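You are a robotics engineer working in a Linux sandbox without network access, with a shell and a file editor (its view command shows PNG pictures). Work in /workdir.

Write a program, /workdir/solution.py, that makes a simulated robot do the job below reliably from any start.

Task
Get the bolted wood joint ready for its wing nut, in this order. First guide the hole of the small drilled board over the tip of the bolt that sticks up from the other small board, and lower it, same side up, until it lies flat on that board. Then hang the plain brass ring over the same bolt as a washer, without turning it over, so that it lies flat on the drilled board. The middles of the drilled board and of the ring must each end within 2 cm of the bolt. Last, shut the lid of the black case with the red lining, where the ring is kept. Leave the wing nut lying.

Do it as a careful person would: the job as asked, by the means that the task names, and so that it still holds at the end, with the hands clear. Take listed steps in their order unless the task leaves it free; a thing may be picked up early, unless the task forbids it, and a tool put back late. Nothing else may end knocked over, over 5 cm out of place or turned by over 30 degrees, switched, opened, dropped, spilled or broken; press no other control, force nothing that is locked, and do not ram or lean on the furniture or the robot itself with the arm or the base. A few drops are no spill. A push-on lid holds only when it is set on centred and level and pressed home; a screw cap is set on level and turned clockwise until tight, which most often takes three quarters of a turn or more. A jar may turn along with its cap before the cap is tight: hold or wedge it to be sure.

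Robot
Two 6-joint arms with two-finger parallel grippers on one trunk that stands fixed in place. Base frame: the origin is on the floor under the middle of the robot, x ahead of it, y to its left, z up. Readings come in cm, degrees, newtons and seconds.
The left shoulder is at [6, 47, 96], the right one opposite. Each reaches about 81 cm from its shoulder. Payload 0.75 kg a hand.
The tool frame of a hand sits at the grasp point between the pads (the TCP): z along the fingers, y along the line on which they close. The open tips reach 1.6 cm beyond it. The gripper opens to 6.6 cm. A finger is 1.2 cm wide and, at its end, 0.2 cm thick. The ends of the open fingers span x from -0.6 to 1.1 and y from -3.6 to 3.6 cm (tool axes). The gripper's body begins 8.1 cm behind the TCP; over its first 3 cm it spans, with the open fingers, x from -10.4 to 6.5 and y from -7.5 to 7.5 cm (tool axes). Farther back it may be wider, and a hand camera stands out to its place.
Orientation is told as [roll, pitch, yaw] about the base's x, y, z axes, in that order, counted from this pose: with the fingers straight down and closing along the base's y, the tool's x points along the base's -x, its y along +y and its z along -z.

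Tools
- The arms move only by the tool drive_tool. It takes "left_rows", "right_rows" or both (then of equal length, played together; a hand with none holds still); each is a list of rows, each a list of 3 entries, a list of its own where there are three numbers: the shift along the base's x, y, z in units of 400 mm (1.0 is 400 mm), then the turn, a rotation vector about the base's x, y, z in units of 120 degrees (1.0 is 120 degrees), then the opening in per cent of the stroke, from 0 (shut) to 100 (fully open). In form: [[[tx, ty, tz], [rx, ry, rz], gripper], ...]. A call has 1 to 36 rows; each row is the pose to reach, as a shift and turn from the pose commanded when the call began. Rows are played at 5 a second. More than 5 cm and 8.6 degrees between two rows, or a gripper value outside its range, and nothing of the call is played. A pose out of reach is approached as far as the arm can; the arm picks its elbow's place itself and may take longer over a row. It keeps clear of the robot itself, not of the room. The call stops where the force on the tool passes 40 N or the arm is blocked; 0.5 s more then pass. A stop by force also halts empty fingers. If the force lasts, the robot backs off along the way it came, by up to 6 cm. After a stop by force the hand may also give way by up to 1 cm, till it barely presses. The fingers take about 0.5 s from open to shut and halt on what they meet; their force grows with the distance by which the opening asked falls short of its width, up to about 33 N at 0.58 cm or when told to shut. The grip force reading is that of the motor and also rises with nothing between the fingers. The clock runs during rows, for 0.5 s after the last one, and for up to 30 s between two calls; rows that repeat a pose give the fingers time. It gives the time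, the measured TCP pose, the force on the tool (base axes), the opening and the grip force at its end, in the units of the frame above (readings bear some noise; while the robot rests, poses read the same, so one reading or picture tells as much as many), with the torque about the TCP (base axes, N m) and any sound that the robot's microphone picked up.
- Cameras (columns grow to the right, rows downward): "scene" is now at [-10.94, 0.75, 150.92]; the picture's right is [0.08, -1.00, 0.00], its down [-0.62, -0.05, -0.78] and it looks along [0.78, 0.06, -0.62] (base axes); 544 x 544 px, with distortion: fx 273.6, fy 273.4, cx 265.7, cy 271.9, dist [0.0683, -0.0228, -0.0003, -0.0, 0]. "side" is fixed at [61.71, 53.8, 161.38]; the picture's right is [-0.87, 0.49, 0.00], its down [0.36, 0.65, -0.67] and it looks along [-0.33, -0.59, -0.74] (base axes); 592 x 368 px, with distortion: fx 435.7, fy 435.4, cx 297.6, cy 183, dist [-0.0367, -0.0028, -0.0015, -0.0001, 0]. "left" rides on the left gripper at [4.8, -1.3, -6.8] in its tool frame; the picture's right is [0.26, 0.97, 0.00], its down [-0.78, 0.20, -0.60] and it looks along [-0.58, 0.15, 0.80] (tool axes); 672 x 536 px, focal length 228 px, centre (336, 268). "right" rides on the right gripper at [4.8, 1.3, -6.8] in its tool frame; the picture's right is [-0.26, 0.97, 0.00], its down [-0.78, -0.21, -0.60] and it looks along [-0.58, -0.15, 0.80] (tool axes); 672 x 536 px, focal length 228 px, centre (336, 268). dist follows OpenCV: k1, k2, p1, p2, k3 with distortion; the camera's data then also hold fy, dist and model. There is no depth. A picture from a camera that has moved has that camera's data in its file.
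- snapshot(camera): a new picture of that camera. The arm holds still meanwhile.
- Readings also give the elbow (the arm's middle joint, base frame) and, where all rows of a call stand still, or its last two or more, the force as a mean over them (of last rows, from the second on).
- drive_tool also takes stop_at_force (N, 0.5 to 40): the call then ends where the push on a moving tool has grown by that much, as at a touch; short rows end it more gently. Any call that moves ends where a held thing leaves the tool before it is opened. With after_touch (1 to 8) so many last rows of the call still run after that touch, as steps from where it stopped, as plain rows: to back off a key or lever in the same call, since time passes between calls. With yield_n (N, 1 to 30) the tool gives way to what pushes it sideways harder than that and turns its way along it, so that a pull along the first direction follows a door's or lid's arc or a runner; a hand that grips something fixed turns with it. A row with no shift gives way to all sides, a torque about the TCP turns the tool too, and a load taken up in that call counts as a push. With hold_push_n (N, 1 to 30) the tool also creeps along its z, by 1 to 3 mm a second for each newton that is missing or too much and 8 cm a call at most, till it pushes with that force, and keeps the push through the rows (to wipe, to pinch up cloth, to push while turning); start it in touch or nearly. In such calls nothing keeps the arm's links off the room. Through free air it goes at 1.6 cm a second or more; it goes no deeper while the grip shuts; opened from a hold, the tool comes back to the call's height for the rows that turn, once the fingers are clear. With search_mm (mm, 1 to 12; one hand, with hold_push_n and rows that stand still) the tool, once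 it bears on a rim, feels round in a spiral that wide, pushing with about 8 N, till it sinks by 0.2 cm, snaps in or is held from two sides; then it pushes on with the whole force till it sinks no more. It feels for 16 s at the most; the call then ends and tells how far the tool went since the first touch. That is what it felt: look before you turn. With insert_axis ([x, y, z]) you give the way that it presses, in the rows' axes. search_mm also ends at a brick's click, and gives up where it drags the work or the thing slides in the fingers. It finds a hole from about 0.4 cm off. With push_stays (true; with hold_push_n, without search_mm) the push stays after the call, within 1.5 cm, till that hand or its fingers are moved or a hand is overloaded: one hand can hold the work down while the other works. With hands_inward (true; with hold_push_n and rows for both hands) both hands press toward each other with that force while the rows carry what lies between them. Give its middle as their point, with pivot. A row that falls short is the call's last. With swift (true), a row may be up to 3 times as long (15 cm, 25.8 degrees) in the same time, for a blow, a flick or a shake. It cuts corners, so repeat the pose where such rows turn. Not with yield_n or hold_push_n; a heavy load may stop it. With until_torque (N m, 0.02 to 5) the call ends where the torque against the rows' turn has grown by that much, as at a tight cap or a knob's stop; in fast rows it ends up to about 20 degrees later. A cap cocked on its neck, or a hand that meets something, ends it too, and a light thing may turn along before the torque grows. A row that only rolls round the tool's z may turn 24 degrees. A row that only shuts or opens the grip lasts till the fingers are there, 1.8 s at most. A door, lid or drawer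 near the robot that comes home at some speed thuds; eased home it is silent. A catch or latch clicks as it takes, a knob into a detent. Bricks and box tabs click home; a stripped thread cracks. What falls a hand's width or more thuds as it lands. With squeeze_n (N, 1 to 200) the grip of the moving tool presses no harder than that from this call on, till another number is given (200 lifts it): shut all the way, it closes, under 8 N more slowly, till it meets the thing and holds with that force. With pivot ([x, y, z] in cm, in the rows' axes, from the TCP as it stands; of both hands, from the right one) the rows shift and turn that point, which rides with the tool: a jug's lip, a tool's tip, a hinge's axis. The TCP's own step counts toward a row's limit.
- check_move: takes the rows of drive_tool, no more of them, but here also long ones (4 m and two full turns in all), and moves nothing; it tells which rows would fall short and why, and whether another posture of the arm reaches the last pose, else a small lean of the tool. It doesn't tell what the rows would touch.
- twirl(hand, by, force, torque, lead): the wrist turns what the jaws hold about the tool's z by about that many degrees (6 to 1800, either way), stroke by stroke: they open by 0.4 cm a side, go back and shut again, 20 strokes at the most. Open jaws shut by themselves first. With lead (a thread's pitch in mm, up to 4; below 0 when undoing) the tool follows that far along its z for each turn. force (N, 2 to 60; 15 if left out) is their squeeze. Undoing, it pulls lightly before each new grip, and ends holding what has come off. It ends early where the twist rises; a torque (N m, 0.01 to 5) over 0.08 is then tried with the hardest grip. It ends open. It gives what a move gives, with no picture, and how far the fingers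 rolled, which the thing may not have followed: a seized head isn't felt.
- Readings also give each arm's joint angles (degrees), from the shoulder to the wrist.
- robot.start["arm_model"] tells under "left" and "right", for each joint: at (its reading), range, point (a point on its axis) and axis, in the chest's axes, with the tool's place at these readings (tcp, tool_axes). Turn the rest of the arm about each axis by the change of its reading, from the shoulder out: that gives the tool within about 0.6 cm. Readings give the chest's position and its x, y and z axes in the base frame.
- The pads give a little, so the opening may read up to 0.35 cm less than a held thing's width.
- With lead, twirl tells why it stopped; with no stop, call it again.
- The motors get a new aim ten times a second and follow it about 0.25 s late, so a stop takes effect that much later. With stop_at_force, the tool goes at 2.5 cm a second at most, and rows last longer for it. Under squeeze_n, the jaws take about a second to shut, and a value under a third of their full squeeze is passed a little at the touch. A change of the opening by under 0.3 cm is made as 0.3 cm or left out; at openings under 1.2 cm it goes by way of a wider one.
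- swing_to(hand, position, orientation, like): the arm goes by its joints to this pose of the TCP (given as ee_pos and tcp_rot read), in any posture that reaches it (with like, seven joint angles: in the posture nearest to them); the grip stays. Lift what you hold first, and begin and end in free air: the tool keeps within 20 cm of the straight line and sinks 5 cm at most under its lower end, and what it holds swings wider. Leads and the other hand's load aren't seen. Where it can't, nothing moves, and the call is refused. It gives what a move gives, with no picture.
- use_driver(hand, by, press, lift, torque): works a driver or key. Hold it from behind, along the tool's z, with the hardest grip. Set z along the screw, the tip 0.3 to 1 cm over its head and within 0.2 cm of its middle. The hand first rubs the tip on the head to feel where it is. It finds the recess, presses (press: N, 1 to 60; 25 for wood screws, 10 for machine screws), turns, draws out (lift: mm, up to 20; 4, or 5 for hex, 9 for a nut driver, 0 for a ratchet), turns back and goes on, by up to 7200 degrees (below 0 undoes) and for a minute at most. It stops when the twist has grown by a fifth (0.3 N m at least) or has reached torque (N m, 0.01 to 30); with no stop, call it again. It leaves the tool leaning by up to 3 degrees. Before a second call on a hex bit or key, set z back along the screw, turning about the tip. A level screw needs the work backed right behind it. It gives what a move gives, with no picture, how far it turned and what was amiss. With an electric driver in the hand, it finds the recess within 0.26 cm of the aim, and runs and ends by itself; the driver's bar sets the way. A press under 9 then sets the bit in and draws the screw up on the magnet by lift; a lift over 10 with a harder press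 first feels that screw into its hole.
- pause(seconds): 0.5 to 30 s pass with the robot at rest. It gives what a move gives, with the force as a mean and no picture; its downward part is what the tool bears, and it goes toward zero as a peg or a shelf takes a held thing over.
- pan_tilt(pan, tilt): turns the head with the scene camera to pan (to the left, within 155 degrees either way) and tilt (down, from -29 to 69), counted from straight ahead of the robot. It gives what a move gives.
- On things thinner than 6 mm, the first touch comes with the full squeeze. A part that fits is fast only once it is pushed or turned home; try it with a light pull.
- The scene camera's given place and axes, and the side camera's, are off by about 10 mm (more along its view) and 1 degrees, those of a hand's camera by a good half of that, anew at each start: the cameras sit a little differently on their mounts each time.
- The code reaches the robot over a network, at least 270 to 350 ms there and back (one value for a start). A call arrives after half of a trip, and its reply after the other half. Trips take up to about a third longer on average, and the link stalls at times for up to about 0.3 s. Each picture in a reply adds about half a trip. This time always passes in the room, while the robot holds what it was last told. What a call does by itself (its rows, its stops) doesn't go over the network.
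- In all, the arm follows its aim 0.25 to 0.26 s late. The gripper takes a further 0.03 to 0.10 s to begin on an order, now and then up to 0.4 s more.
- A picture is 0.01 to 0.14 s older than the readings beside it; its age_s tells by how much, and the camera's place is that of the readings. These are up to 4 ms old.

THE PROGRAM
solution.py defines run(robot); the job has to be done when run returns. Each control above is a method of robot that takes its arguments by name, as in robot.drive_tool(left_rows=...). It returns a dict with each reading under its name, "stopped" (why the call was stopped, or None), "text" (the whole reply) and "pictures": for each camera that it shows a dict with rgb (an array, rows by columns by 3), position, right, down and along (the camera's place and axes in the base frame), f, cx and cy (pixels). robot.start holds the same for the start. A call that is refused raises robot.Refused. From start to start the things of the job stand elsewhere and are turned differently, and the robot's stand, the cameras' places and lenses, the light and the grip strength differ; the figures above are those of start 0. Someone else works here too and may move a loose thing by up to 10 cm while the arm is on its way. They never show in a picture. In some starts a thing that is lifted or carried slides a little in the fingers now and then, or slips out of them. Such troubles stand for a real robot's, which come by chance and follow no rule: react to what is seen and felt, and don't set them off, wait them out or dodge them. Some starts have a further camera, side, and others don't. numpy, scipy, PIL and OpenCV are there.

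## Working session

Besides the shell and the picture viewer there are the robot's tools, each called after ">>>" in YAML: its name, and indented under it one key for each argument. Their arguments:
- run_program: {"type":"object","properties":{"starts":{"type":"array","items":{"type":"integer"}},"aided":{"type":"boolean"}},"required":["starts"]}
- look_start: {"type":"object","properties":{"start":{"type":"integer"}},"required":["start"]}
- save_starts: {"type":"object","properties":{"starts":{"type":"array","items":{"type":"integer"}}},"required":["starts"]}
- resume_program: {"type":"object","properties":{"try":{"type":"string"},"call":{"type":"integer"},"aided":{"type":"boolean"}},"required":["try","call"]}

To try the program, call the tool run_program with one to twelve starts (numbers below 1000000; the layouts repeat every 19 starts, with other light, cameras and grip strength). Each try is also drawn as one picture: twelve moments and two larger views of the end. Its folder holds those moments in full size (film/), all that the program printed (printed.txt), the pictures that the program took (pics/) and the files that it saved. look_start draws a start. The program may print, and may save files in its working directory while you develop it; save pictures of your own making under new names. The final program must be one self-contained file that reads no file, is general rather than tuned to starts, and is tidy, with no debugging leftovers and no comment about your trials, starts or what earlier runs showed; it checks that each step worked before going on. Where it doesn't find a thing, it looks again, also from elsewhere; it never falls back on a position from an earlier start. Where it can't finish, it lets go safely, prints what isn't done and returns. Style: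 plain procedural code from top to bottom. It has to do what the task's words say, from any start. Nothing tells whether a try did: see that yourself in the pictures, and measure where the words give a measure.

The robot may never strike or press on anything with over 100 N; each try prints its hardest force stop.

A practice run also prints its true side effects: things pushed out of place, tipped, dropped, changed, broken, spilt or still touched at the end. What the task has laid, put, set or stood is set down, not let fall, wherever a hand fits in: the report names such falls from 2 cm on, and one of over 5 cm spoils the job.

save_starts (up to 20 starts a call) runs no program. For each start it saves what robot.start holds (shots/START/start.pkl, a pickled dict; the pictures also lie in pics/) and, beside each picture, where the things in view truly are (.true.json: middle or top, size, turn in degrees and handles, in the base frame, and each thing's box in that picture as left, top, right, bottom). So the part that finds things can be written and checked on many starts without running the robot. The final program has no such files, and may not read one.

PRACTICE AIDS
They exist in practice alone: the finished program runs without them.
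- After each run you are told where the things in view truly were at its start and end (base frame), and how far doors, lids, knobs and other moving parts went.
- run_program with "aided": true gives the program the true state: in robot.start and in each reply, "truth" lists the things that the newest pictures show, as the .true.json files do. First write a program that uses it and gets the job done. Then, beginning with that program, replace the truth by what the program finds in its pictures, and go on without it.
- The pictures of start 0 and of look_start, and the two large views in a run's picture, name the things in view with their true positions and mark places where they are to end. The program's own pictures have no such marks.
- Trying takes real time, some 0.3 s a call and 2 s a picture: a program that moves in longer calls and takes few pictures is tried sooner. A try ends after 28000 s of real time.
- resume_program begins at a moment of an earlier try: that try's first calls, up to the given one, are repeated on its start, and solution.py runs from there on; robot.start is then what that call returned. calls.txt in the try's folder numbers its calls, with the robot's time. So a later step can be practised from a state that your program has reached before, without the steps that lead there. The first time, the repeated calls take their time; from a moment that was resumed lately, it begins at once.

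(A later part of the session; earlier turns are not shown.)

>>> run_program:
  starts: [10,11,12,13,14,16,18,2,3,4,5,6]
  aided: true

```text
start 10: the program ran to its end; ended at 189 s after 111 calls; force stops 0; side effects: none; picture: runs/013_start10/film.png
truly, at the start (base frame, cm): drilled board middle [44.2, 18.6, 80.9], turned -90.0 degrees; board with bolt middle [47.0, 3.2, 83.1], turned -7.0 degrees; brass ring middle [42.9, -15.3, 85.4], turned -90.0 degrees; red-lined case lid middle [57.7, -20.4, 92.2], turned to 104.0 degrees (shut 0.0, open 104.0); cleaner spray trigger middle [46.7, -35.1, 102.6], turned to -0.0 degrees (shut 0.0, open 22.0); weed control spray trigger middle [55.9, -34.5, 102.6], turned to -0.0 degrees (shut 0.0, open 22.0); cleaner spray bottle middle [44.3, -37.8, 93.5], turned -132.0 degrees; buffing pad middle [42.9, -15.3, 82.9], turned -90.0 degrees; weed control spray bottle middle [53.5, -37.2, 93.5], turned -132.0 degrees; red-lined case middle [47.0, -19.8, 82.5], turned -93.0 degrees; coiled black cable middle [48.8, -23.4, 81.6]; glue bottle cap middle [35.8, -53.3, 91.1], turned -150.0 degrees; glue bottle middle [35.8, -53.3, 86.2], turned -150.0 degrees; putty tin middle [46.3, -58.5, 90.8], turned -150.0 degrees; smoked plastic case lid middle [74.9, -17.1, 104.3], turned to -0.0 degrees (shut 0.0, open 100.0); steel rod middle [50.3, -61.2, 97.2], turned 2.0 degrees
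truly, at the end (base frame, cm): drilled board middle [47.3, 3.0, 82.8], turned -105.0 degrees; board with bolt middle [47.2, 3.1, 83.1], turned -7.0 degrees; brass ring middle [47.3, 2.8, 84.2], turned -73.0 degrees; red-lined case lid middle [46.8, -20.0, 86.2], turned to -0.0 degrees (shut 0.0, open 104.0); buffing pad middle [42.6, -15.6, 82.9], turned -89.0 degrees; red-lined case middle [46.9, -20.0, 82.5], turned -92.0 degrees; coiled black cable middle [48.7, -23.6, 81.6]; cleaner spray trigger middle [46.7, -35.1, 102.6], turned to -0.0 degrees (shut 0.0, open 22.0); cleaner spray bottle middle [44.3, -37.8, 93.5], turned -132.0 degrees; weed control spray trigger middle [55.9, -34.5, 102.6], turned to -0.0 degrees (shut 0.0, open 22.0); weed control spray bottle middle [53.5, -37.2, 93.5], turned -132.0 degrees; small screwdriver middle [57.7, 26.2, 82.0], turned -2.0 degrees; pliers handle middle [53.7, 28.6, 80.4], turned to 0.0 degrees (shut 0.0, open 30.0); pliers middle [53.5, 30.5, 80.4], turned -12.0 degrees; smoked plastic case middle [75.0, -17.1, 101.0], turned -90.0 degrees; smoked plastic case lid middle [74.9, -17.1, 104.3], turned to -0.0 degrees (shut 0.0, open 100.0)
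truly, parts that move: red-lined case lid turns from 0 (shut) to 104 (open) degrees: 104 at the start, -0 to 104 on the way, -0 at the end; cleaner spray trigger turns from 0 (shut) to 22 (open) degrees: -0 at the start, -0 to -0 on the way, -0 at the end; weed control spray trigger turns from 0 (shut) to 22 (open) degrees: -0 at the start, -0 to -0 on the way, -0 at the end; smoked plastic case lid turns from 0 (shut) to 100 (open) degrees: -0 at the start, -0 to -0 on the way, -0 at the end; pliers handle turns from 0 (shut) to 30 (open) degrees: 0 at the start, 0 to 0 on the way, 0 at the end; oilstone box lid turns from 0 (shut) to 108 (open) degrees: 108 at the start, 108 to 108 on the way, 108 at the end; parts organiser lid turns from 0 (shut) to 92 (open) degrees: -0 at the start, -0 to -0 on the way, -0 at the end; clear storage box lid turns from 0 (shut) to 100 (open) degrees: -0 at the start, -0 to -0 on the way, -0 at the end

start 11: the program ran to its end; ended at 187 s after 121 calls; force stops 0; side effects: none; picture: runs/013_start11/film.png
truly, at the start (base frame, cm): drilled board middle [38.6, 25.2, 80.9], turned -90.0 degrees; board with bolt middle [41.0, 10.3, 83.1], turned 103.0 degrees; brass ring middle [37.9, -10.3, 85.4], turned -90.0 degrees; red-lined case lid middle [52.7, -15.4, 92.2], turned to 104.0 degrees (shut 0.0, open 104.0); cleaner spray trigger middle [41.7, -30.1, 102.6], turned to -0.0 degrees (shut 0.0, open 22.0); weed control spray trigger middle [50.9, -29.5, 102.6], turned to -0.0 degrees (shut 0.0, open 22.0); cleaner spray bottle middle [39.3, -32.8, 93.5], turned -132.0 degrees; buffing pad middle [37.9, -10.3, 82.9], turned -90.0 degrees; weed control spray bottle middle [48.5, -32.2, 93.5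], turned -132.0 degrees; red-lined case middle [42.0, -14.8, 82.5], turned -93.0 degrees; coiled black cable middle [43.8, -18.4, 81.6]; glue bottle cap middle [30.8, -48.3, 91.1], turned -150.0 degrees; glue bottle middle [30.8, -48.3, 86.2], turned -150.0 degrees; smoked plastic case lid middle [69.9, -12.1, 104.3], turned to -0.0 degrees (shut 0.0, open 100.0); putty tin middle [41.3, -53.5, 90.8], turned -150.0 degrees; smoked plastic case middle [70.0, -12.1, 101.0], turned -90.0 degrees
truly, at the end (base frame, cm): drilled board middle [41.1, 10.3, 82.8], turned -110.0 degrees; board with bolt middle [41.0, 10.3, 83.1], turned 103.0 degrees; brass ring middle [41.3, 10.1, 84.2], turned -70.0 degrees; red-lined case lid middle [41.9, -14.9, 86.2], turned to -0.0 degrees (shut 0.0, open 104.0); buffing pad middle [37.9, -10.4, 82.9], turned -90.0 degrees; red-lined case middle [42.0, -14.9, 82.5], turned -93.0 degrees; cleaner spray trigger middle [41.7, -30.1, 102.6], turned to -0.0 degrees (shut 0.0, open 22.0); coiled black cable middle [43.8, -18.5, 81.6]; cleaner spray bottle middle [39.3, -32.8, 93.5], turned -132.0 degrees; weed control spray trigger middle [50.9, -29.5, 102.6], turned to -0.0 degrees (shut 0.0, open 22.0); weed control spray bottle middle [48.5, -32.2, 93.5], turned -132.0 degrees; small screwdriver middle [52.7, 31.2, 82.0], turned -2.0 degrees; pliers handle middle [48.7, 33.6, 80.4], turned to 0.0 degrees (shut 0.0, open 30.0); pliers middle [48.5, 35.5, 80.4], turned -12.0 degrees; wing nut middle [57.0, 13.0, 81.0], turned -90.0 degrees; bent chrome tube middle [57.6, 30.3, 81.1], turned -106.0 degrees
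truly, parts that move: red-lined case lid turns from 0 (shut) to 104 (open) degrees: 104 at the start, -0 to 104 on the way, -0 at the end; cleaner spray trigger turns from 0 (shut) to 22 (open) degrees: -0 at the start, -0 to -0 on the way, -0 at the end; weed control spray trigger turns from 0 (shut) to 22 (open) degrees: -0 at the start, -0 to -0 on the way, -0 at the end; smoked plastic case lid turns from 0 (shut) to 100 (open) degrees: -0 at the start, -0 to -0 on the way, -0 at the end; pliers handle turns from 0 (shut) to 30 (open) degrees: 0 at the start, 0 to 0 on the way, 0 at the end; oilstone box lid turns from 0 (shut) to 108 (open) degrees: 108 at the start, 108 to 108 on the way, 108 at the end; parts organiser lid turns from 0 (shut) to 92 (open) degrees: -0 at the start, -0 to -0 on the way, -0 at the end; clear storage box lid turns from 0 (shut) to 100 (open) degrees: -0 at the start, -0 to -0 on the way, -0 at the end

start 12: the program ran to its end; ended at 50 s after 33 calls; force stops 0; side effects: none; picture: runs/013_start12/film.png
truly, at the start (base frame, cm): drilled board middle [38.7, 23.9, 80.9], turned -90.0 degrees; board with bolt middle [42.4, 7.1, 83.1], turned -72.0 degrees; brass ring middle [37.9, -10.3, 85.4], turned -90.0 degrees; red-lined case lid middle [52.7, -15.4, 92.2], turned to 104.0 degrees (shut 0.0, open 104.0); cleaner spray trigger middle [41.7, -30.1, 102.6], turned to -0.0 degrees (shut 0.0, open 22.0); weed control spray trigger middle [50.9, -29.5, 102.6], turned to -0.0 degrees (shut 0.0, open 22.0); cleaner spray bottle middle [39.3, -32.8, 93.5], turned -132.0 degrees; buffing pad middle [37.9, -10.3, 82.9], turned -90.0 degrees; weed control spray bottle middle [48.5, -32.2, 93.5],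 turned -132.0 degrees; red-lined case middle [42.0, -14.8, 82.5], turned -93.0 degrees; coiled black cable middle [43.8, -18.4, 81.6]; glue bottle cap middle [30.8, -48.3, 91.1], turned -150.0 degrees; glue bottle middle [30.8, -48.3, 86.2], turned -150.0 degrees; smoked plastic case lid middle [69.9, -12.1, 104.3], turned to -0.0 degrees (shut 0.0, open 100.0); smoked plastic case middle [70.0, -12.1, 101.0], turned -90.0 degrees; wing nut middle [57.0, 13.0, 81.0], turned -90.0 degrees
truly, at the end (base frame, cm): drilled board middle [38.7, 23.9, 80.9], turned -90.0 degrees; board with bolt middle [42.4, 7.1, 83.1], turned -72.0 degrees; brass ring middle [37.9, -10.3, 85.4], turned -90.0 degrees; red-lined case lid middle [52.7, -15.4, 92.2], turned to 104.0 degrees (shut 0.0, open 104.0); cleaner spray trigger middle [41.7, -30.1, 102.6], turned to -0.0 degrees (shut 0.0, open 22.0); wing nut middle [57.0, 13.0, 81.0], turned -90.0 degrees; small screwdriver middle [52.7, 31.2, 82.0], turned -2.0 degrees; pliers handle middle [48.7, 33.6, 80.4], turned to 0.0 degrees (shut 0.0, open 30.0); glue bottle cap middle [30.8, -48.3, 91.1], turned -150.0 degrees; weed control spray trigger middle [50.9, -29.5, 102.6], turned to -0.0 degrees (shut 0.0, open 22.0); cleaner spray bottle middle [39.3, -32.8, 93.5], turned -132.0 degrees; buffing pad middle [37.9, -10.3, 82.9], turned -90.0 degrees; pliers middle [48.5, 35.5, 80.4], turned -12.0 degrees; 30 mm bolt middle [59.6, 3.0, 80.9], turned -75.0 degrees; bent chrome tube middle [57.6, 30.3, 81.1], turned -106.0 degrees; 30 mm bolt middle [63.3, 3.1, 80.9], turned -115.0 degrees
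truly, parts that move: red-lined case lid turns from 0 (shut) to 104 (open) degrees: 104 at the start, 104 to 104 on the way, 104 at the end; cleaner spray trigger turns from 0 (shut) to 22 (open) degrees: -0 at the start, -0 to -0 on the way, -0 at the end; weed control spray trigger turns from 0 (shut) to 22 (open) degrees: -0 at the start, -0 to -0 on the way, -0 at the end; smoked plastic case lid turns from 0 (shut) to 100 (open) degrees: -0 at the start, -0 to -0 on the way, -0 at the end; pliers handle turns from 0 (shut) to 30 (open) degrees: 0 at the start, 0 to 0 on the way, 0 at the end
Not done: the left arm does not reach [42.7, 4.9, 92.6]

start 13: the program ran to its end; ended at 94 s after 62 calls; force stops 0; side effects: none; picture: runs/013_start13/film.png
truly, at the start (base frame, cm): drilled board middle [39.1, 20.9, 80.9], turned -90.0 degrees; board with bolt middle [45.7, 10.2, 83.1], turned -33.0 degrees; brass ring middle [37.9, -10.3, 85.4], turned -90.0 degrees; red-lined case lid middle [52.7, -15.4, 92.2], turned to 104.0 degrees (shut 0.0, open 104.0); cleaner spray trigger middle [41.7, -30.1, 102.6], turned to -0.0 degrees (shut 0.0, open 22.0); weed control spray trigger middle [50.9, -29.5, 102.6], turned to -0.0 degrees (shut 0.0, open 22.0); cleaner spray bottle middle [39.3, -32.8, 93.5], turned -132.0 degrees; buffing pad middle [37.9, -10.3, 82.9], turned -90.0 degrees; weed control spray bottle middle [48.5, -32.2, 93.5], turned -132.0 degrees; red-lined case middle [42.0, -14.8, 82.5], turned -93.0 degrees; coiled black cable middle [43.8, -18.4, 81.6]; glue bottle cap middle [30.8, -48.3, 91.1], turned -150.0 degrees; glue bottle middle [30.8, -48.3, 86.2], turned -150.0 degrees; smoked plastic case lid middle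 [69.9, -12.1, 104.3], turned to -0.0 degrees (shut 0.0, open 100.0); smoked plastic case middle [70.0, -12.1, 101.0], turned -90.0 degrees; wing nut middle [57.0, 13.0, 81.0], turned -90.0 degrees
truly, at the end (base frame, cm): drilled board middle [39.1, 20.9, 80.9], turned -90.0 degrees; board with bolt middle [45.7, 10.2, 83.1], turned -33.0 degrees; brass ring middle [37.9, -10.3, 85.4], turned -90.0 degrees; red-lined case lid middle [52.7, -15.4, 92.2], turned to 104.0 degrees (shut 0.0, open 104.0); wing nut middle [57.0, 13.0, 81.0], turned -90.0 degrees; 30 mm bolt middle [59.6, 3.0, 80.9], turned -75.0 degrees; cleaner spray trigger middle [41.7, -30.1, 102.6], turned to -0.0 degrees (shut 0.0, open 22.0); 30 mm bolt middle [63.3, 3.1, 80.9], turned -115.0 degrees; buffing pad middle [37.9, -10.3, 82.9], turned -90.0 degrees; small screwdriver middle [52.7, 31.2, 82.0], turned -2.0 degrees; bent chrome tube middle [57.6, 30.3, 81.1], turned -106.0 degrees; pliers handle middle [48.7, 33.6, 80.4], turned to 0.0 degrees (shut 0.0, open 30.0); red-lined case middle [42.0, -14.8, 82.5], turned -93.0 degrees; pliers middle [48.5, 35.5, 80.4], turned -12.0 degrees; cleaner spray bottle middle [39.3, -32.8, 93.5], turned -132.0 degrees; weed control spray trigger middle [50.9, -29.5, 102.6], turned to -0.0 degrees (shut 0.0, open 22.0)
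truly, parts that move: red-lined case lid turns from 0 (shut) to 104 (open) degrees: 104 at the start, 104 to 104 on the way, 104 at the end; cleaner spray trigger turns from 0 (shut) to 22 (open) degrees: -0 at the start, -0 to -0 on the way, -0 at the end; weed control spray trigger turns from 0 (shut) to 22 (open) degrees: -0 at the start, -0 to -0 on the way, -0 at the end; smoked plastic case lid turns from 0 (shut) to 100 (open) degrees: -0 at the start, -0 to -0 on the way, -0 at the end; pliers handle turns from 0 (shut) to 30 (open) degrees: 0 at the start, 0 to 0 on the way, 0 at the end
Not done: the hand could not close in

start 14: the program ran to its end; ended at 314 s after 214 calls; force stops 0; side effects: none; picture: runs/013_start14/film.png
truly, at the start (base frame, cm): drilled board middle [42.0, 21.2, 80.9], turned -90.0 degrees; board with bolt middle [43.1, 7.4, 83.1], turned -95.0 degrees; brass ring middle [37.9, -10.3, 85.4], turned -90.0 degrees; red-lined case lid middle [52.7, -15.4, 92.2], turned to 104.0 degrees (shut 0.0, open 104.0); cleaner spray trigger middle [41.7, -30.1, 102.6], turned to -0.0 degrees (shut 0.0, open 22.0); weed control spray trigger middle [50.9, -29.5, 102.6], turned to -0.0 degrees (shut 0.0, open 22.0); cleaner spray bottle middle [39.3, -32.8, 93.5], turned -132.0 degrees; buffing pad middle [37.9, -10.3, 82.9], turned -90.0 degrees; weed control spray bottle middle [48.5, -32.2, 93.5], turned -132.0 degrees; red-lined case middle [42.0, -14.8, 82.5], turned -93.0 degrees; coiled black cable middle [43.8, -18.4, 81.6]; glue bottle cap middle [30.8, -48.3, 91.1], turned -150.0 degrees; smoked plastic case lid middle [69.9, -12.1, 104.3], turned to -0.0 degrees (shut 0.0, open 100.0); glue bottle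 middle [30.8, -48.3, 86.2], turned -150.0 degrees; smoked plastic case middle [70.0, -12.1, 101.0], turned -90.0 degrees; wing nut middle [57.0, 13.0, 81.0], turned -90.0 degrees
truly, at the end (base frame, cm): drilled board middle [42.9, 7.4, 82.8], turned -109.0 degrees; board with bolt middle [42.8, 7.4, 83.1], turned -93.0 degrees; brass ring middle [43.0, 7.4, 84.2], turned -71.0 degrees; red-lined case lid middle [42.0, -14.8, 86.2], turned to -0.0 degrees (shut 0.0, open 104.0); buffing pad middle [38.0, -10.3, 82.9], turned -90.0 degrees; red-lined case middle [42.1, -14.8, 82.5], turned -93.0 degrees; coiled black cable middle [43.9, -18.4, 81.6]; cleaner spray trigger middle [41.7, -30.1, 102.6], turned to -0.0 degrees (shut 0.0, open 22.0); cleaner spray bottle middle [39.3, -32.8, 93.5], turned -132.0 degrees; weed control spray trigger middle [50.9, -29.5, 102.6], turned to -0.0 degrees (shut 0.0, open 22.0); weed control spray bottle middle [48.5, -32.2, 93.5], turned -132.0 degrees; small screwdriver middle [52.7, 31.2, 82.0], turned -2.0 degrees; pliers handle middle [48.7, 33.6, 80.4], turned to 0.0 degrees (shut 0.0, open 30.0); pliers middle [48.5, 35.5, 80.4], turned -12.0 degrees; wing nut middle [57.0, 13.0, 81.0], turned -90.0 degrees; bent chrome tube middle [57.6, 30.3, 81.1], turned -106.0 degrees
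truly, parts that move: red-lined case lid turns from 0 (shut) to 104 (open) degrees: 104 at the start, -0 to 104 on the way, -0 at the end; cleaner spray trigger turns from 0 (shut) to 22 (open) degrees: -0 at the start, -0 to -0 on the way, -0 at the end; weed control spray trigger turns from 0 (shut) to 22 (open) degrees: -0 at the start, -0 to -0 on the way, -0 at the end; smoked plastic case lid turns from 0 (shut) to 100 (open) degrees: -0 at the start, -0 to -0 on the way, -0 at the end; pliers handle turns from 0 (shut) to 30 (open) degrees: 0 at the start, 0 to 0 on the way, 0 at the end; hand drill crank turns from 0 (shut) to 360 (open) degrees: 0 at the start, 0 to 0 on the way, 0 at the end; hand drill chuck turns from 0 (shut) to 360 (open) degrees: 0 at the start, 0 to 0 on the way, 0 at the end; parts organiser lid turns from 0 (shut) to 92 (open) degrees: -0 at the start, -0 to -0 on the way, -0 at the end

start 16: the program ran to its end; ended at 247 s after 181 calls; force stops 0; side effects: none; picture: runs/013_start16/film.png
truly, at the start (base frame, cm): drilled board middle [41.4, 18.5, 80.9], turned -90.0 degrees; board with bolt middle [42.4, 2.9, 83.1], turned 176.0 degrees; brass ring middle [37.9, -10.3, 85.4], turned -90.0 degrees; red-lined case lid middle [52.7, -15.4, 92.2], turned to 104.0 degrees (shut 0.0, open 104.0); cleaner spray trigger middle [41.7, -30.1, 102.6], turned to -0.0 degrees (shut 0.0, open 22.0); weed control spray trigger middle [50.9, -29.5, 102.6], turned to -0.0 degrees (shut 0.0, open 22.0); cleaner spray bottle middle [39.3, -32.8, 93.5], turned -132.0 degrees; buffing pad middle [37.9, -10.3, 82.9], turned -90.0 degrees; weed control spray bottle middle [48.5, -32.2, 93.5], turned -132.0 degrees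; red-lined case middle [42.0, -14.8, 82.5], turned -93.0 degrees; coiled black cable middle [43.8, -18.4, 81.6]; glue bottle cap middle [30.8, -48.3, 91.1], turned -150.0 degrees; glue bottle middle [30.8, -48.3, 86.2], turned -150.0 degrees; putty tin middle [41.3, -53.5, 90.8], turned -150.0 degrees; steel rod middle [45.3, -56.2, 97.2], turned 2.0 degrees; small screwdriver middle [52.7, 31.2, 82.0], turned -2.0 degrees
truly, at the end (base frame, cm): drilled board middle [42.4, 3.1, 82.8], turned -105.0 degrees; board with bolt middle [42.3, 3.2, 83.1], turned 176.0 degrees; brass ring middle [37.5, -10.4, 85.4], turned -91.0 degrees; red-lined case lid middle [52.5, -15.4, 92.2], turned to 104.0 degrees (shut 0.0, open 104.0); buffing pad middle [37.8, -10.3, 82.9], turned -89.0 degrees; red-lined case middle [41.9, -14.9, 82.5], turned -93.0 degrees; coiled black cable middle [43.6, -18.5, 81.6]; cleaner spray trigger middle [41.7, -30.1, 102.6], turned to -0.0 degrees (shut 0.0, open 22.0); cleaner spray bottle middle [39.3, -32.8, 93.5], turned -132.0 degrees; weed control spray bottle middle [48.5, -32.2, 93.5], turned -132.0 degrees; weed control spray trigger middle [50.9, -29.5, 102.6], turned to -0.0 degrees (shut 0.0, open 22.0); glue bottle cap middle [30.8, -48.3, 91.1], turned -150.0 degrees; wing nut middle [57.0, 13.0, 81.0], turned -90.0 degrees; parts organiser lid middle [70.3, -11.8, 87.8], turned to -0.0 degrees (shut 0.0, open 92.0); smoked plastic case middle [70.0, -12.2, 101.0], turned -90.0 degrees; smoked plastic case lid middle [69.9, -12.2, 104.3], turned to -0.0 degrees (shut 0.0, open 100.0)
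truly, parts that move: red-lined case lid turns from 0 (shut) to 104 (open) degrees: 104 at the start, 104 to 104 on the way, 104 at the end; cleaner spray trigger turns from 0 (shut) to 22 (open) degrees: -0 at the start, -0 to -0 on the way, -0 at the end; weed control spray trigger turns from 0 (shut) to 22 (open) degrees: -0 at the start, -0 to -0 on the way, -0 at the end; pliers handle turns from 0 (shut) to 30 (open) degrees: 0 at the start, 0 to 0 on the way, 0 at the end; hand drill crank turns from 0 (shut) to 360 (open) degrees: 0 at the start, 0 to 0 on the way, 0 at the end; parts organiser lid turns from 0 (shut) to 92 (open) degrees: -0 at the start, -0 to -0 on the way, -0 at the end; smoked plastic case lid turns from 0 (shut) to 100 (open) degrees: -0 at the start, -0 to -0 on the way, -0 at the end
Not done: the joint is not where it was

start 18: the program ran to its end; ended at 161 s after 96 calls; force stops 0; side effects: none; picture: runs/013_start18/film.png
truly, at the start (base frame, cm): drilled board middle [46.2, 18.5, 80.9], turned -90.0 degrees; board with bolt middle [47.5, 3.0, 83.1], turned 84.0 degrees; brass ring middle [42.9, -15.3, 85.4], turned -90.0 degrees; red-lined case lid middle [57.7, -20.4, 92.2], turned to 104.0 degrees (shut 0.0, open 104.0); cleaner spray trigger middle [46.7, -35.1, 102.6], turned to -0.0 degrees (shut 0.0, open 22.0); buffing pad middle [42.9, -15.3, 82.9], turned -90.0 degrees; weed control spray trigger middle [55.9, -34.5, 102.6], turned to -0.0 degrees (shut 0.0, open 22.0); cleaner spray bottle middle [44.3, -37.8, 93.5], turned -132.0 degrees; red-lined case middle [47.0, -19.8, 82.5], turned -93.0 degrees; coiled black cable middle [48.8, -23.4, 81.6]; weed control spray bottle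 middle [53.5, -37.2, 93.5], turned -132.0 degrees; glue bottle cap middle [35.8, -53.3, 91.1], turned -150.0 degrees; small screwdriver middle [57.7, 26.2, 82.0], turned -2.0 degrees; glue bottle middle [35.8, -53.3, 86.2], turned -150.0 degrees; pliers handle middle [53.7, 28.6, 80.4], turned to 0.0 degrees (shut 0.0, open 30.0); wing nut middle [62.0, 8.0, 81.0], turned -90.0 degrees
truly, at the end (base frame, cm): drilled board middle [47.5, 2.9, 82.8], turned -110.0 degrees; board with bolt middle [47.5, 3.0, 83.1], turned 84.0 degrees; brass ring middle [47.3, 3.0, 84.2], turned -74.0 degrees; red-lined case lid middle [46.9, -19.9, 86.2], turned to -0.0 degrees (shut 0.0, open 104.0); buffing pad middle [43.0, -15.3, 82.9], turned -90.0 degrees; red-lined case middle [47.0, -19.9, 82.5], turned -93.0 degrees; coiled black cable middle [48.8, -23.5, 81.6]; cleaner spray trigger middle [46.7, -35.1, 102.6], turned to -0.0 degrees (shut 0.0, open 22.0); cleaner spray bottle middle [44.3, -37.8, 93.5], turned -132.0 degrees; weed control spray trigger middle [55.9, -34.5, 102.6], turned to -0.0 degrees (shut 0.0, open 22.0); weed control spray bottle middle [53.5, -37.2, 93.5], turned -132.0 degrees; small screwdriver middle [57.7, 26.2, 82.0], turned -2.0 degrees; pliers handle middle [53.7, 28.6, 80.4], turned to 0.0 degrees (shut 0.0, open 30.0); pliers middle [53.5, 30.5, 80.4], turned -12.0 degrees; smoked plastic case middle [75.0, -17.1, 101.0], turned -90.0 degrees; smoked plastic case lid middle [74.9, -17.1, 104.3], turned to -0.0 degrees (shut 0.0, open 100.0)
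truly, parts that move: red-lined case lid turns from 0 (shut) to 104 (open) degrees: 104 at the start, -0 to 104 on the way, -0 at the end; cleaner spray trigger turns from 0 (shut) to 22 (open) degrees: -0 at the start, -0 to -0 on the way, -0 at the end; weed control spray trigger turns from 0 (shut) to 22 (open) degrees: -0 at the start, -0 to -0 on the way, -0 at the end; pliers handle turns from 0 (shut) to 30 (open) degrees: 0 at the start, 0 to 0 on the way, 0 at the end; oilstone box lid turns from 0 (shut) to 108 (open) degrees: 108 at the start, 108 to 108 on the way, 108 at the end; parts organiser lid turns from 0 (shut) to 92 (open) degrees: -0 at the start, -0 to -0 on the way, -0 at the end; smoked plastic case lid turns from 0 (shut) to 100 (open) degrees: -0 at the start, -0 to -0 on the way, -0 at the end; clear storage box lid turns from 0 (shut) to 100 (open) degrees: -0 at the start, -0 to -0 on the way, -0 at the end

start 2: the program ran to its end; ended at 182 s after 115 calls; force stops 0; side effects: none; picture: runs/013_start2/film.png
truly, at the start (base frame, cm): drilled board middle [42.2, 16.3, 80.9], turned -90.0 degrees; board with bolt middle [39.2, 4.8, 83.1], turned 30.0 degrees; brass ring middle [37.9, -15.3, 85.4], turned -90.0 degrees; red-lined case lid middle [52.7, -20.4, 92.2], turned to 104.0 degrees (shut 0.0, open 104.0); cleaner spray trigger middle [41.7, -35.1, 102.6], turned to -0.0 degrees (shut 0.0, open 22.0); weed control spray trigger middle [50.9, -34.5, 102.6], turned to -0.0 degrees (shut 0.0, open 22.0); cleaner spray bottle middle [39.3, -37.8, 93.5], turned -132.0 degrees; weed control spray bottle middle [48.5, -37.2, 93.5], turned -132.0 degrees; buffing pad middle [37.9, -15.3, 82.9],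 turned -90.0 degrees; coiled black cable middle [43.8, -23.4, 81.6]; red-lined case middle [42.0, -19.8, 82.5], turned -93.0 degrees; glue bottle cap middle [30.8, -53.3, 91.1], turned -150.0 degrees; smoked plastic case lid middle [69.9, -17.1, 104.3], turned to -0.0 degrees (shut 0.0, open 100.0); smoked plastic case middle [70.0, -17.1, 101.0], turned -90.0 degrees; glue bottle middle [30.8, -53.3, 86.2], turned -150.0 degrees; 50 mm bolt middle [59.9, -21.6, 80.9], turned -75.0 degrees
truly, at the end (base frame, cm): drilled board middle [39.5, 4.9, 82.8], turned -115.0 degrees; board with bolt middle [39.4, 5.0, 83.1], turned 30.0 degrees; brass ring middle [39.8, 4.8, 84.2], turned -73.0 degrees; red-lined case lid middle [42.1, -19.8, 86.2], turned to -0.0 degrees (shut 0.0, open 104.0); buffing pad middle [38.2, -15.1, 82.9], turned -90.0 degrees; red-lined case middle [42.1, -19.8, 82.5], turned -93.0 degrees; cleaner spray trigger middle [41.7, -35.1, 102.6], turned to -0.0 degrees (shut 0.0, open 22.0); coiled black cable middle [43.9, -23.4, 81.6]; cleaner spray bottle middle [39.3, -37.8, 93.5], turned -132.0 degrees; weed control spray trigger middle [50.9, -34.5, 102.6], turned to -0.0 degrees (shut 0.0, open 22.0); weed control spray bottle middle [48.5, -37.2, 93.5], turned -132.0 degrees; small screwdriver middle [52.7, 26.2, 82.0], turned -2.0 degrees; pliers handle middle [48.7, 28.6, 80.4], turned to 0.0 degrees (shut 0.0, open 30.0); pliers middle [48.5, 30.5, 80.4], turned -12.0 degrees; 50 mm bolt middle [59.9, -21.6, 80.9], turned -75.0 degrees; bent chrome tube middle [57.6, 25.3, 81.1], turned -106.0 degrees
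truly, parts that move: red-lined case lid turns from 0 (shut) to 104 (open) degrees: 104 at the start, -0 to 104 on the way, -0 at the end; cleaner spray trigger turns from 0 (shut) to 22 (open) degrees: -0 at the start, -0 to -0 on the way, -0 at the end; weed control spray trigger turns from 0 (shut) to 22 (open) degrees: -0 at the start, -0 to -0 on the way, -0 at the end; smoked plastic case lid turns from 0 (shut) to 100 (open) degrees: -0 at the start, -0 to -0 on the way, -0 at the end; pliers handle turns from 0 (shut) to 30 (open) degrees: 0 at the start, 0 to 0 on the way, 0 at the end; hand drill crank turns from 0 (shut) to 360 (open) degrees: 0 at the start, 0 to 0 on the way, 0 at the end; hand drill chuck turns from 0 (shut) to 360 (open) degrees: 0 at the start, 0 to 0 on the way, 0 at the end; clear storage box lid turns from 0 (shut) to 100 (open) degrees: -0 at the start, -0 to -0 on the way, -0 at the end

start 3: the program ran to its end; ended at 187 s after 130 calls; force stops 0; side effects: none; picture: runs/013_start3/film.png
truly, at the start (base frame, cm): drilled board middle [37.3, 19.0, 80.9], turned -90.0 degrees; board with bolt middle [39.6, 4.6, 83.1], turned -95.0 degrees; brass ring middle [37.9, -15.3, 85.4], turned -90.0 degrees; red-lined case lid middle [52.7, -20.4, 92.2], turned to 104.0 degrees (shut 0.0, open 104.0); cleaner spray trigger middle [41.7, -35.1, 102.6], turned to -0.0 degrees (shut 0.0, open 22.0); weed control spray trigger middle [50.9, -34.5, 102.6], turned to -0.0 degrees (shut 0.0, open 22.0); cleaner spray bottle middle [39.3, -37.8, 93.5], turned -132.0 degrees; buffing pad middle [37.9, -15.3, 82.9], turned -90.0 degrees; weed control spray bottle middle [48.5, -37.2, 93.5], turned -132.0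 degrees; red-lined case middle [42.0, -19.8, 82.5], turned -93.0 degrees; coiled black cable middle [43.8, -23.4, 81.6]; glue bottle cap middle [30.8, -53.3, 91.1], turned -150.0 degrees; wing nut middle [57.0, 8.0, 81.0], turned -90.0 degrees; small screwdriver middle [52.7, 26.2, 82.0], turned -2.0 degrees; smoked plastic case lid middle [69.9, -17.2, 104.3], turned to -0.0 degrees (shut 0.0, open 100.0); pliers handle middle [48.7, 28.6, 80.4], turned to 0.0 degrees (shut 0.0, open 30.0)
truly, at the end (base frame, cm): drilled board middle [39.6, 4.7, 82.8], turned -113.0 degrees; board with bolt middle [39.6, 4.8, 83.1], turned -95.0 degrees; brass ring middle [39.5, 4.4, 84.2], turned -74.0 degrees; red-lined case lid middle [42.2, -19.8, 86.2], turned to -0.0 degrees (shut 0.0, open 104.0); buffing pad middle [38.1, -15.3, 82.9], turned -90.0 degrees; cleaner spray trigger middle [41.7, -35.1, 102.6], turned to -0.0 degrees (shut 0.0, open 22.0); red-lined case middle [42.2, -19.8, 82.5], turned -93.0 degrees; coiled black cable middle [44.0, -23.4, 81.6]; cleaner spray bottle middle [39.3, -37.8, 93.5], turned -132.0 degrees; weed control spray trigger middle [50.9, -34.5, 102.6], turned to -0.0 degrees (shut 0.0, open 22.0); weed control spray bottle middle [48.5, -37.2, 93.5], turned -132.0 degrees; small screwdriver middle [52.7, 26.2, 82.0], turned -2.0 degrees; pliers handle middle [48.7, 28.6, 80.4], turned to 0.0 degrees (shut 0.0, open 30.0); pliers middle [48.5, 30.5, 80.4], turned -12.0 degrees; bent chrome tube middle [57.7, 25.3, 81.1], turned -106.0 degrees; wing nut middle [57.0, 8.0, 81.0], turned -90.0 degrees
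truly, parts that move: red-lined case lid turns from 0 (shut) to 104 (open) degrees: 104 at the start, -0 to 104 on the way, -0 at the end; cleaner spray trigger turns from 0 (shut) to 22 (open) degrees: -0 at the start, -0 to -0 on the way, -0 at the end; weed control spray trigger turns from 0 (shut) to 22 (open) degrees: -0 at the start, -0 to -0 on the way, -0 at the end; smoked plastic case lid turns from 0 (shut) to 100 (open) degrees: -0 at the start, -0 to -0 on the way, -0 at the end; pliers handle turns from 0 (shut) to 30 (open) degrees: 0 at the start, 0 to 0 on the way, 0 at the end; parts organiser lid turns from 0 (shut) to 92 (open) degrees: -0 at the start, -0 to -0 on the way, -0 at the end; clear storage box lid turns from 0 (shut) to 100 (open) degrees: -0 at the start, -0 to -0 on the way, -0 at the end

start 4: the program ran to its end; ended at 158 s after 97 calls; force stops 0; side effects: none; picture: runs/013_start4/film.png
truly, at the start (base frame, cm): drilled board middle [41.4, 21.0, 80.9], turned -90.0 degrees; board with bolt middle [39.1, 6.2, 83.1], turned -84.0 degrees; brass ring middle [37.9, -15.3, 85.4], turned -90.0 degrees; red-lined case lid middle [52.7, -20.4, 92.2], turned to 104.0 degrees (shut 0.0, open 104.0); cleaner spray trigger middle [41.7, -35.1, 102.6], turned to -0.0 degrees (shut 0.0, open 22.0); weed control spray trigger middle [50.9, -34.5, 102.6], turned to -0.0 degrees (shut 0.0, open 22.0); cleaner spray bottle middle [39.3, -37.8, 93.5], turned -132.0 degrees; weed control spray bottle middle [48.5, -37.2, 93.5], turned -132.0 degrees; buffing pad middle [37.9, -15.3, 82.9], turned -90.0 degrees; coiled black cable middle [43.8, -23.4, 81.6]; red-lined case middle [42.0, -19.8, 82.5], turned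 -93.0 degrees; glue bottle cap middle [30.8, -53.3, 91.1], turned -150.0 degrees; smoked plastic case lid middle [69.9, -17.1, 104.3], turned to -0.0 degrees (shut 0.0, open 100.0); glue bottle middle [30.8, -53.3, 86.2], turned -150.0 degrees; smoked plastic case middle [70.0, -17.1, 101.0], turned -90.0 degrees; putty tin middle [41.3, -58.5, 90.8], turned -150.0 degrees
truly, at the end (base frame, cm): drilled board middle [39.4, 6.3, 82.8], turned -114.0 degrees; board with bolt middle [39.3, 6.3, 83.1], turned -84.0 degrees; brass ring middle [39.6, 6.2, 84.2], turned -72.0 degrees; red-lined case lid middle [41.8, -20.0, 86.2], turned to -0.0 degrees (shut 0.0, open 104.0); buffing pad middle [37.6, -15.6, 82.9], turned -90.0 degrees; cleaner spray trigger middle [41.7, -35.1, 102.6], turned to -0.0 degrees (shut 0.0, open 22.0); red-lined case middle [41.8, -20.0, 82.5], turned -92.0 degrees; coiled black cable middle [43.7, -23.6, 81.6]; cleaner spray bottle middle [39.3, -37.8, 93.5], turned -132.0 degrees; weed control spray trigger middle [50.9, -34.5, 102.6], turned to -0.0 degrees (shut 0.0, open 22.0); weed control spray bottle middle [48.5, -37.2, 93.5], turned -132.0 degrees; small screwdriver middle [52.7, 26.2, 82.0], turned -2.0 degrees; pliers handle middle [48.7, 28.6, 80.4], turned to 0.0 degrees (shut 0.0, open 30.0); pliers middle [48.5, 30.5, 80.4], turned -12.0 degrees; bent chrome tube middle [57.6, 25.3, 81.1], turned -106.0 degrees; wing nut middle [57.0, 8.0, 81.0], turned -90.0 degrees
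truly, parts that move: red-lined case lid turns from 0 (shut) to 104 (open) degrees: 104 at the start, -0 to 104 on the way, -0 at the end; cleaner spray trigger turns from 0 (shut) to 22 (open) degrees: -0 at the start, -0 to -0 on the way, -0 at the end; weed control spray trigger turns from 0 (shut) to 22 (open) degrees: -0 at the start, -0 to -0 on the way, -0 at the end; smoked plastic case lid turns from 0 (shut) to 100 (open) degrees: -0 at the start, -0 to -0 on the way, -0 at the end; pliers handle turns from 0 (shut) to 30 (open) degrees: 0 at the start, 0 to 0 on the way, 0 at the end; oilstone box lid turns from 0 (shut) to 108 (open) degrees: 108 at the start, 108 to 108 on the way, 108 at the end; parts organiser lid turns from 0 (shut) to 92 (open) degrees: -0 at the start, -0 to -0 on the way, -0 at the end; clear storage box lid turns from 0 (shut) to 100 (open) degrees: -0 at the start, -0 to -0 on the way, -0 at the end

start 5: the program ran to its end; ended at 186 s after 117 calls; force stops 0; side effects: none; picture: runs/013_start5/film.png
truly, at the start (base frame, cm): drilled board middle [35.3, 15.3, 80.9], turned -90.0 degrees; board with bolt middle [34.0, -1.9, 83.1], turned 5.0 degrees; brass ring middle [32.9, -15.3, 85.4], turned -90.0 degrees; red-lined case lid middle [47.7, -20.4, 92.2], turned to 104.0 degrees (shut 0.0, open 104.0); cleaner spray trigger middle [36.7, -35.1, 102.6], turned to -0.0 degrees (shut 0.0, open 22.0); weed control spray trigger middle [45.9, -34.5, 102.6], turned to -0.0 degrees (shut 0.0, open 22.0); cleaner spray bottle middle [34.3, -37.8, 93.5], turned -132.0 degrees; weed control spray bottle middle [43.5, -37.2, 93.5], turned -132.0 degrees; buffing pad middle [32.9, -15.3, 82.9],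 turned -90.0 degrees; coiled black cable middle [38.8, -23.4, 81.6]; red-lined case middle [37.0, -19.8, 82.5], turned -93.0 degrees; smoked plastic case lid middle [64.9, -17.2, 104.3], turned to -0.0 degrees (shut 0.0, open 100.0); smoked plastic case middle [65.0, -17.2, 101.0], turned -90.0 degrees; glue bottle cap middle [26.1, -53.3, 91.1], turned -152.0 degrees; clear storage box lid middle [68.5, -21.5, 99.0], turned to -0.0 degrees (shut 0.0, open 100.0); tape roll middle [65.5, -27.5, 90.2], turned -90.0 degrees
truly, at the end (base frame, cm): drilled board middle [33.9, -1.7, 82.8], turned -100.0 degrees; board with bolt middle [34.0, -1.7, 83.1], turned 5.0 degrees; brass ring middle [34.2, -1.8, 84.2], turned -78.0 degrees; red-lined case lid middle [36.9, -20.1, 86.2], turned to -0.0 degrees (shut 0.0, open 104.0); buffing pad middle [32.8, -15.6, 82.9], turned -89.0 degrees; red-lined case middle [37.0, -20.1, 82.5], turned -92.0 degrees; coiled black cable middle [38.8, -23.7, 81.6]; cleaner spray bottle middle [34.3, -37.8, 93.5], turned -132.0 degrees; small screwdriver middle [47.7, 26.2, 82.0], turned -2.0 degrees; weed control spray bottle middle [43.5, -37.2, 93.5], turned -132.0 degrees; pliers handle middle [43.7, 28.6, 80.4], turned to 0.0 degrees (shut 0.0, open 30.0); pliers middle [43.5, 30.5, 80.4], turned -12.0 degrees; bent chrome tube middle [52.7, 25.3, 81.1], turned -106.0 degrees; wing nut middle [52.0, 8.0, 81.0], turned -90.0 degrees; smoked plastic case middle [65.0, -17.2, 101.0], turned -90.0 degrees; smoked plastic case lid middle [64.9, -17.2, 104.3], turned to -0.0 degrees (shut 0.0, open 100.0)
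truly, parts that move: red-lined case lid turns from 0 (shut) to 104 (open) degrees: 104 at the start, -0 to 104 on the way, -0 at the end; cleaner spray trigger turns from 0 (shut) to 22 (open) degrees: -0 at the start, -0 to -0 on the way, -0 at the end; weed control spray trigger turns from 0 (shut) to 22 (open) degrees: -0 at the start, -0 to -0 on the way, -0 at the end; smoked plastic case lid turns from 0 (shut) to 100 (open) degrees: -0 at the start, -0 to -0 on the way, -0 at the end; clear storage box lid turns from 0 (shut) to 100 (open) degrees: -0 at the start, -0 to -0 on the way, -0 at the end; pliers handle turns from 0 (shut) to 30 (open) degrees: 0 at the start, 0 to 0 on the way, 0 at the end; oilstone box lid turns from 0 (shut) to 108 (open) degrees: 108 at the start, 108 to 108 on the way, 108 at the end; hand drill crank turns from 0 (shut) to 360 (open) degrees: 0 at the start, 0 to 0 on the way, 0 at the end

start 6: the program ran to its end; ended at 149 s after 88 calls; force stops 0; side effects: none; picture: runs/013_start6/film.png
truly, at the start (base frame, cm): drilled board middle [39.9, 20.4, 80.9], turned -90.0 degrees; board with bolt middle [44.6, 5.7, 83.1], turned -80.0 degrees; brass ring middle [37.9, -15.3, 85.4], turned -90.0 degrees; red-lined case lid middle [52.7, -20.4, 92.2], turned to 104.0 degrees (shut 0.0, open 104.0); cleaner spray trigger middle [41.7, -35.1, 102.6], turned to -0.0 degrees (shut 0.0, open 22.0); weed control spray trigger middle [50.9, -34.5, 102.6], turned to -0.0 degrees (shut 0.0, open 22.0); cleaner spray bottle middle [39.3, -37.8, 93.5], turned -132.0 degrees; buffing pad middle [37.9, -15.3, 82.9], turned -90.0 degrees; red-lined case middle [42.0, -19.8, 82.5], turned -93.0 degrees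; weed control spray bottle middle [48.5, -37.2, 93.5], turned -132.0 degrees; coiled black cable middle [43.8, -23.4, 81.6]; glue bottle cap middle [30.8, -53.3, 91.1], turned -150.0 degrees; wing nut middle [57.0, 8.0, 81.0], turned -90.0 degrees; small screwdriver middle [52.7, 26.2, 82.0], turned -2.0 degrees; pliers handle middle [48.7, 28.6, 80.4], turned to 0.0 degrees (shut 0.0, open 30.0); pliers middle [48.5, 30.5, 80.4], turned -12.0 degrees
truly, at the end (base frame, cm): drilled board middle [44.6, 5.8, 82.8], turned -110.0 degrees; board with bolt middle [44.6, 5.8, 83.1], turned -80.0 degrees; brass ring middle [44.8, 5.7, 84.2], turned -68.0 degrees; red-lined case lid middle [42.0, -19.8, 86.2], turned to -0.0 degrees (shut 0.0, open 104.0); buffing pad middle [37.9, -15.3, 82.9], turned -90.0 degrees; red-lined case middle [42.1, -19.8, 82.5], turned -93.0 degrees; cleaner spray trigger middle [41.7, -35.1, 102.6], turned to -0.0 degrees (shut 0.0, open 22.0); coiled black cable middle [43.9, -23.4, 81.6]; cleaner spray bottle middle [39.3, -37.8, 93.5], turned -132.0 degrees; weed control spray trigger middle [50.9, -34.5, 102.6], turned to -0.0 degrees (shut 0.0, open 22.0); weed control spray bottle middle [48.5, -37.2, 93.5], turned -132.0 degrees; small screwdriver middle [52.7, 26.2, 82.0], turned -2.0 degrees; pliers handle middle [48.7, 28.6, 80.4], turned to 0.0 degrees (shut 0.0, open 30.0); pliers middle [48.5, 30.5, 80.4], turned -12.0 degrees; bent chrome tube middle [57.6, 25.3, 81.1], turned -106.0 degrees; wing nut middle [57.0, 8.0, 81.0], turned -90.0 degrees
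truly, parts that move: red-lined case lid turns from 0 (shut) to 104 (open) degrees: 104 at the start, -0 to 104 on the way, -0 at the end; cleaner spray trigger turns from 0 (shut) to 22 (open) degrees: -0 at the start, -0 to -0 on the way, -0 at the end; weed control spray trigger turns from 0 (shut) to 22 (open) degrees: -0 at the start, -0 to -0 on the way, -0 at the end; pliers handle turns from 0 (shut) to 30 (open) degrees: 0 at the start, 0 to 0 on the way, 0 at the end; oilstone box lid turns from 0 (shut) to 108 (open) degrees: 108 at the start, 108 to 108 on the way, 108 at the end; parts organiser lid turns from 0 (shut) to 92 (open) degrees: -0 at the start, -0 to -0 on the way, -0 at the end; smoked plastic case lid turns from 0 (shut) to 100 (open) degrees: -0 at the start, -0 to -0 on the way, -0 at the end; clear storage box lid turns from 0 (shut) to 100 (open) degrees: -0 at the start, -0 to -0 on the way, -0 at the end
```

```bash
cd /workdir && grep -H "skew\|TROUBLE" runs/013_*/log.txt | sed 's/runs.013_//; s/.log.txt//' | cut -c1-170; for s in 12 13; do echo == $s; head -32 runs/013_start$s/log.txt | cut -c1-150; done
```

```text
start10:skew (536, 776) [-1.35 -0.39  0.91] 79.93 [ 4.43 -0.64 -7.38]
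start11:skew (438, 663) [-2.03  1.84  1.3 ] 80.2 [ 3.75 -1.45 -6.69]
start12:skew (598, 741) [-0.7   1.42  0.33] 79.97 [ 4.4  -1.94 -6.54]
start12:TROUBLE the left arm does not reach [42.6, 5.0, 92.8] 19.3 [ 41.99  19.9  100.45] 6.6 
start12:TROUBLE the left arm does not reach [42.6, 5.0, 92.8] 28.3 [38.   14.01 99.64] 6.6 
start12:TROUBLE the left arm does not reach [42.7, 4.7, 92.5] 33.2 [ 37.95  13.8  102.59] 6.6 
start12:TROUBLE the left arm does not reach [42.6, 5.0, 92.8] 40.5 [38.02 14.38 99.73] 6.6 
start12:TROUBLE the left arm does not reach [42.7, 4.9, 92.6] 45.3 [ 38.19  14.29 102.39] 6.6 
start13:skew (527, 737) [ 1.13 -1.04  0.1 ] 79.96 [ 3.89 -1.19 -5.92]
start13:TROUBLE the hand could not close in 30.2 [46.08 10.27 86.47] 6.59 
start13:TROUBLE the hand could not close in 41.9 [46.17 10.24 86.32] 6.59 
start13:TROUBLE the hand could not close in 57.6 [46.06 10.25 83.75] 6.59 
start13:TROUBLE the hand could not close in 71.8 [46.06 10.02 83.82] 6.59 
start13:TROUBLE the hand could not close in 88.9 [46.29  9.63 92.62] 6.59 
start14:skew (538, 745) [-1.72 -0.23  0.48] 80.16 [ 3.82 -1.05 -6.  ]
start14:TROUBLE the left hand was stopped: stopped in row 5 (left hand): the held thing left the tool; the commanded pose is now the measured one 36.9 [42.09 21.29 87.88]
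start14:TROUBLE the bolt did not show through the hole 129.9 [43.34  5.03 89.54] 4.95 
start16:skew (490, 717) [ 5.64  1.96 -1.89] 79.9 [ 4.98 -1.25 -6.59]
start16:TROUBLE the joint is not where it was 122.0 [40.04  2.42 88.88] 5.05 
start16:TROUBLE the joint is not where it was 154.4 [40.12  2.4  88.72] 5.05 
start16:TROUBLE the hand could not close in 176.6 [ 35.91 -10.74  86.86] 6.55 
start16:TROUBLE the joint is not where it was 203.2 [39.81  2.51 88.65] 5.05 
start16:TROUBLE the joint is not where it was 235.3 [39.87  2.4  88.85] 5.05 
start18:skew (572, 764) [ 1.27 -3.14 -0.23] 79.68 [ 5.12 -1.12 -7.25]
start2:skew (640, 860) [-1.82 -0.69  2.59] 80.18 [ 4.94 -0.65 -6.69]
start3:skew (474, 634) [-1.39 -0.58 -0.27] 80.21 [ 4.63 -1.1  -6.94]
start4:skew (560, 733) [-0.94  2.24  1.56] 80.61 [ 4.02 -0.89 -6.56]
start5:skew (571, 734) [ 1.19 -1.12  0.69] 79.86 [ 3.7  -1.32 -6.44]
start6:skew (379, 528) [ 0.44  1.13 -0.72] 80.0 [ 5.36 -1.86 -7.82]
== 12
  [pic 0 set_up] t=12.9
  [pic 1 set_up] t=15.0
  [pic 2 set_up] t=17.3
  [pic 3 set_up] t=19.3
skew (598, 741) [-0.7   1.42  0.33] 79.97 [ 4.4  -1.94 -6.54]
    board 14.0 0 [41.61  7.65 81.07] -0.8 [0.96 0.25] [0.64 1.  ]
    board 14.0 0 [58.94 14.88 83.23] 1.36 [0.5  0.08] [1. 1.]
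    board 14.0 0 [48.19 14.72 81.86] -0.01 [0.47 0.  ] [1. 1.]
    board 14.0 0 [59.47 17.14 82.72] 0.85 [0.58 0.17] [1. 1.]
    board 14.0 0 [49.75  3.26 83.42] 1.55 [0.67 0.17] [1. 1.]
    board 16.0 4.3 [41.98  6.88 81.94] 0.07 [1. 0.] [0.67 0.  ]
    board 16.0 4.3 [58.84 16.02 83.48] 1.61 [0.5 0. ] [1. 1.]
    board 16.0 4.3 [60.71 10.26 82.96] 1.09 [0.69 0.  ] [1. 1.]
    board 16.0 4.3 [47.95  9.93 81.  ] -0.87 [0.58 0.  ] [1. 1.]
    board 16.0 4.3 [46.95 15.14 82.39] 0.52 [0.5 0. ] [1. 1.]
    board 14.0 0 [41.66  7.4  81.02] -0.85 [1.   0.25] [0.72 1.  ]
    board 14.0 0 [59.35 14.36 82.94] 1.07 [0.5  0.17] [1. 1.]
    board 14.0 0 [59.93 16.79 82.17] 0.31 [0.58 0.25] [1. 1.]
    board 14.0 0 [48.92 10.56 82.23] 0.36 [0.47 0.  ] [1. 1.]
    board 14.0 0 [49.99  3.64 83.47] 1.6 [0.61 0.  ] [1. 1.]
    board 16.0 4.3 [59.13 15.52 83.35] 1.48 [0.5 0. ] [1. 1.]
    board 16.0 4.3 [41.97  6.44 81.  ] -0.87 [1.   0.39] [0.67 1.  ]
    board 14.0 0 [41.8   7.48 81.6 ] -0.27 [0.86 0.25] [0.97 1.  ]
    board 14.0 0 [42.42  5.56 81.77] -0.1 [0.82 0.58] [0.94 1.  ]
TROUBLE the left arm does not reach [42.6, 5.0, 92.8] 19.3 [ 41.99  19.9  100.45] 6.6 
  [pic 4 attempt] t=19.3
  [pic 5 search] t=25.7
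    board 14.0 0 [41.75  7.39 81.08] -0.79 [1.   0.33] [0.64 1.  ]
    board 14.0 0 [59.6  17.09 82.84] 0.97 [0.56 0.  ] [1. 1.]
    board 14.0 0 [59.79 14.42 82.46] 0.59 [0.64 0.25] [1. 1.]
    board 14.0 0 [48.23 14.95 82.03] 0.16 [0.44 0.  ] [1. 1.]
    board 14.0 0 [49.93 49.65 83.66] 1.79 [0.65 0.17] [0.56 1.  ]
== 13
  [pic 0 set_up] t=14.5
  [pic 1 set_up] t=16.9
  [pic 2 set_up] t=19.5
  [pic 3 set_up] t=23.1
skew (527, 737) [ 1.13 -1.04  0.1 ] 79.96 [ 3.89 -1.19 -5.92]
    board 14.0 0 [44.58 10.7  81.15] -0.71 [0.84 0.17] [0.86 1.  ]
    board 14.0 0 [46.51  9.45 81.17] -0.69 [0.81 0.58] [0.86 1.  ]
    board 16.0 4.3 [45.47 10.23 81.48] -0.38 [1.   0.57] [0.89 0.37]
    board 16.0 4.3 [58.8  16.42 83.13] 1.27 [0.53 0.  ] [1. 1.]
    board 16.0 4.3 [60.53 10.88 82.94] 1.08 [0.71 0.17] [0.94 1.  ]
    board 16.0 4.3 [45.41 14.29 82.66] 0.8 [0.61 0.05] [1. 1.]
    board 16.0 4.3 [59.36 19.05 82.61] 0.75 [0.47 0.  ] [1. 1.]
    board 16.0 4.3 [45.51 10.27 81.43] -0.43 [1.   0.44] [1. 1.]
  [pic 4 close_in] t=27.8
    board 14.0 0 [46.55  9.87 81.45] -0.41 [0.78 0.5 ] [1. 1.]
  close 11 [46.55  9.87 81.45] [-0.54  0.12] [0.22 0.28 0.72]
  [pic 5 close_in] t=30.2
    board 14.0 0 [46.5   9.94 81.62] -0.24 [0.75 0.42] [1. 1.]
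    board 14.0 0 [45.51 10.56 81.6 ] -0.26 [0.72 0.25] [1. 1.]
    board 14.0 0 [46.5   9.94 81.62] -0.24 [0.75 0.42] [1. 1.]
    board 14.0 0 [43.15 12.03 81.53] -0.33 [0.67 0.08] [1. 1.]
    board 14.0 0 [47.76  9.16 81.64] -0.22 [0.67 0.42] [1. 1.]
    board 14.0 0 [41.53 13.35 81.94] 0.08 [0.48 0.58] [0.86 1.  ]
TROUBLE the hand could not close in 30.2 [46.08 10.27 86.47] 6.59 
  [pic 6 attempt] t=30.2
  [pic 7 search] t=37.3
    board 14.0 0 [46.57  9.87 81.43] -0.43 [0.81 0.5 ] [1. 1.]
  [pic 8 close_in] t=39.6
    board 14.0 0 [46.57  9.9  81.44] -0.42 [0.81 0.42] [1. 1.]
  close 11 [46.57  9.9  81.44] [-0.87  0.34] [0.28 0.1  0.26]
  [pic 9 close_in] t=41.9
    board 14.0 0 [46.48  9.94 81.64] -0.22 [0.78 0.42] [1. 1.]
```

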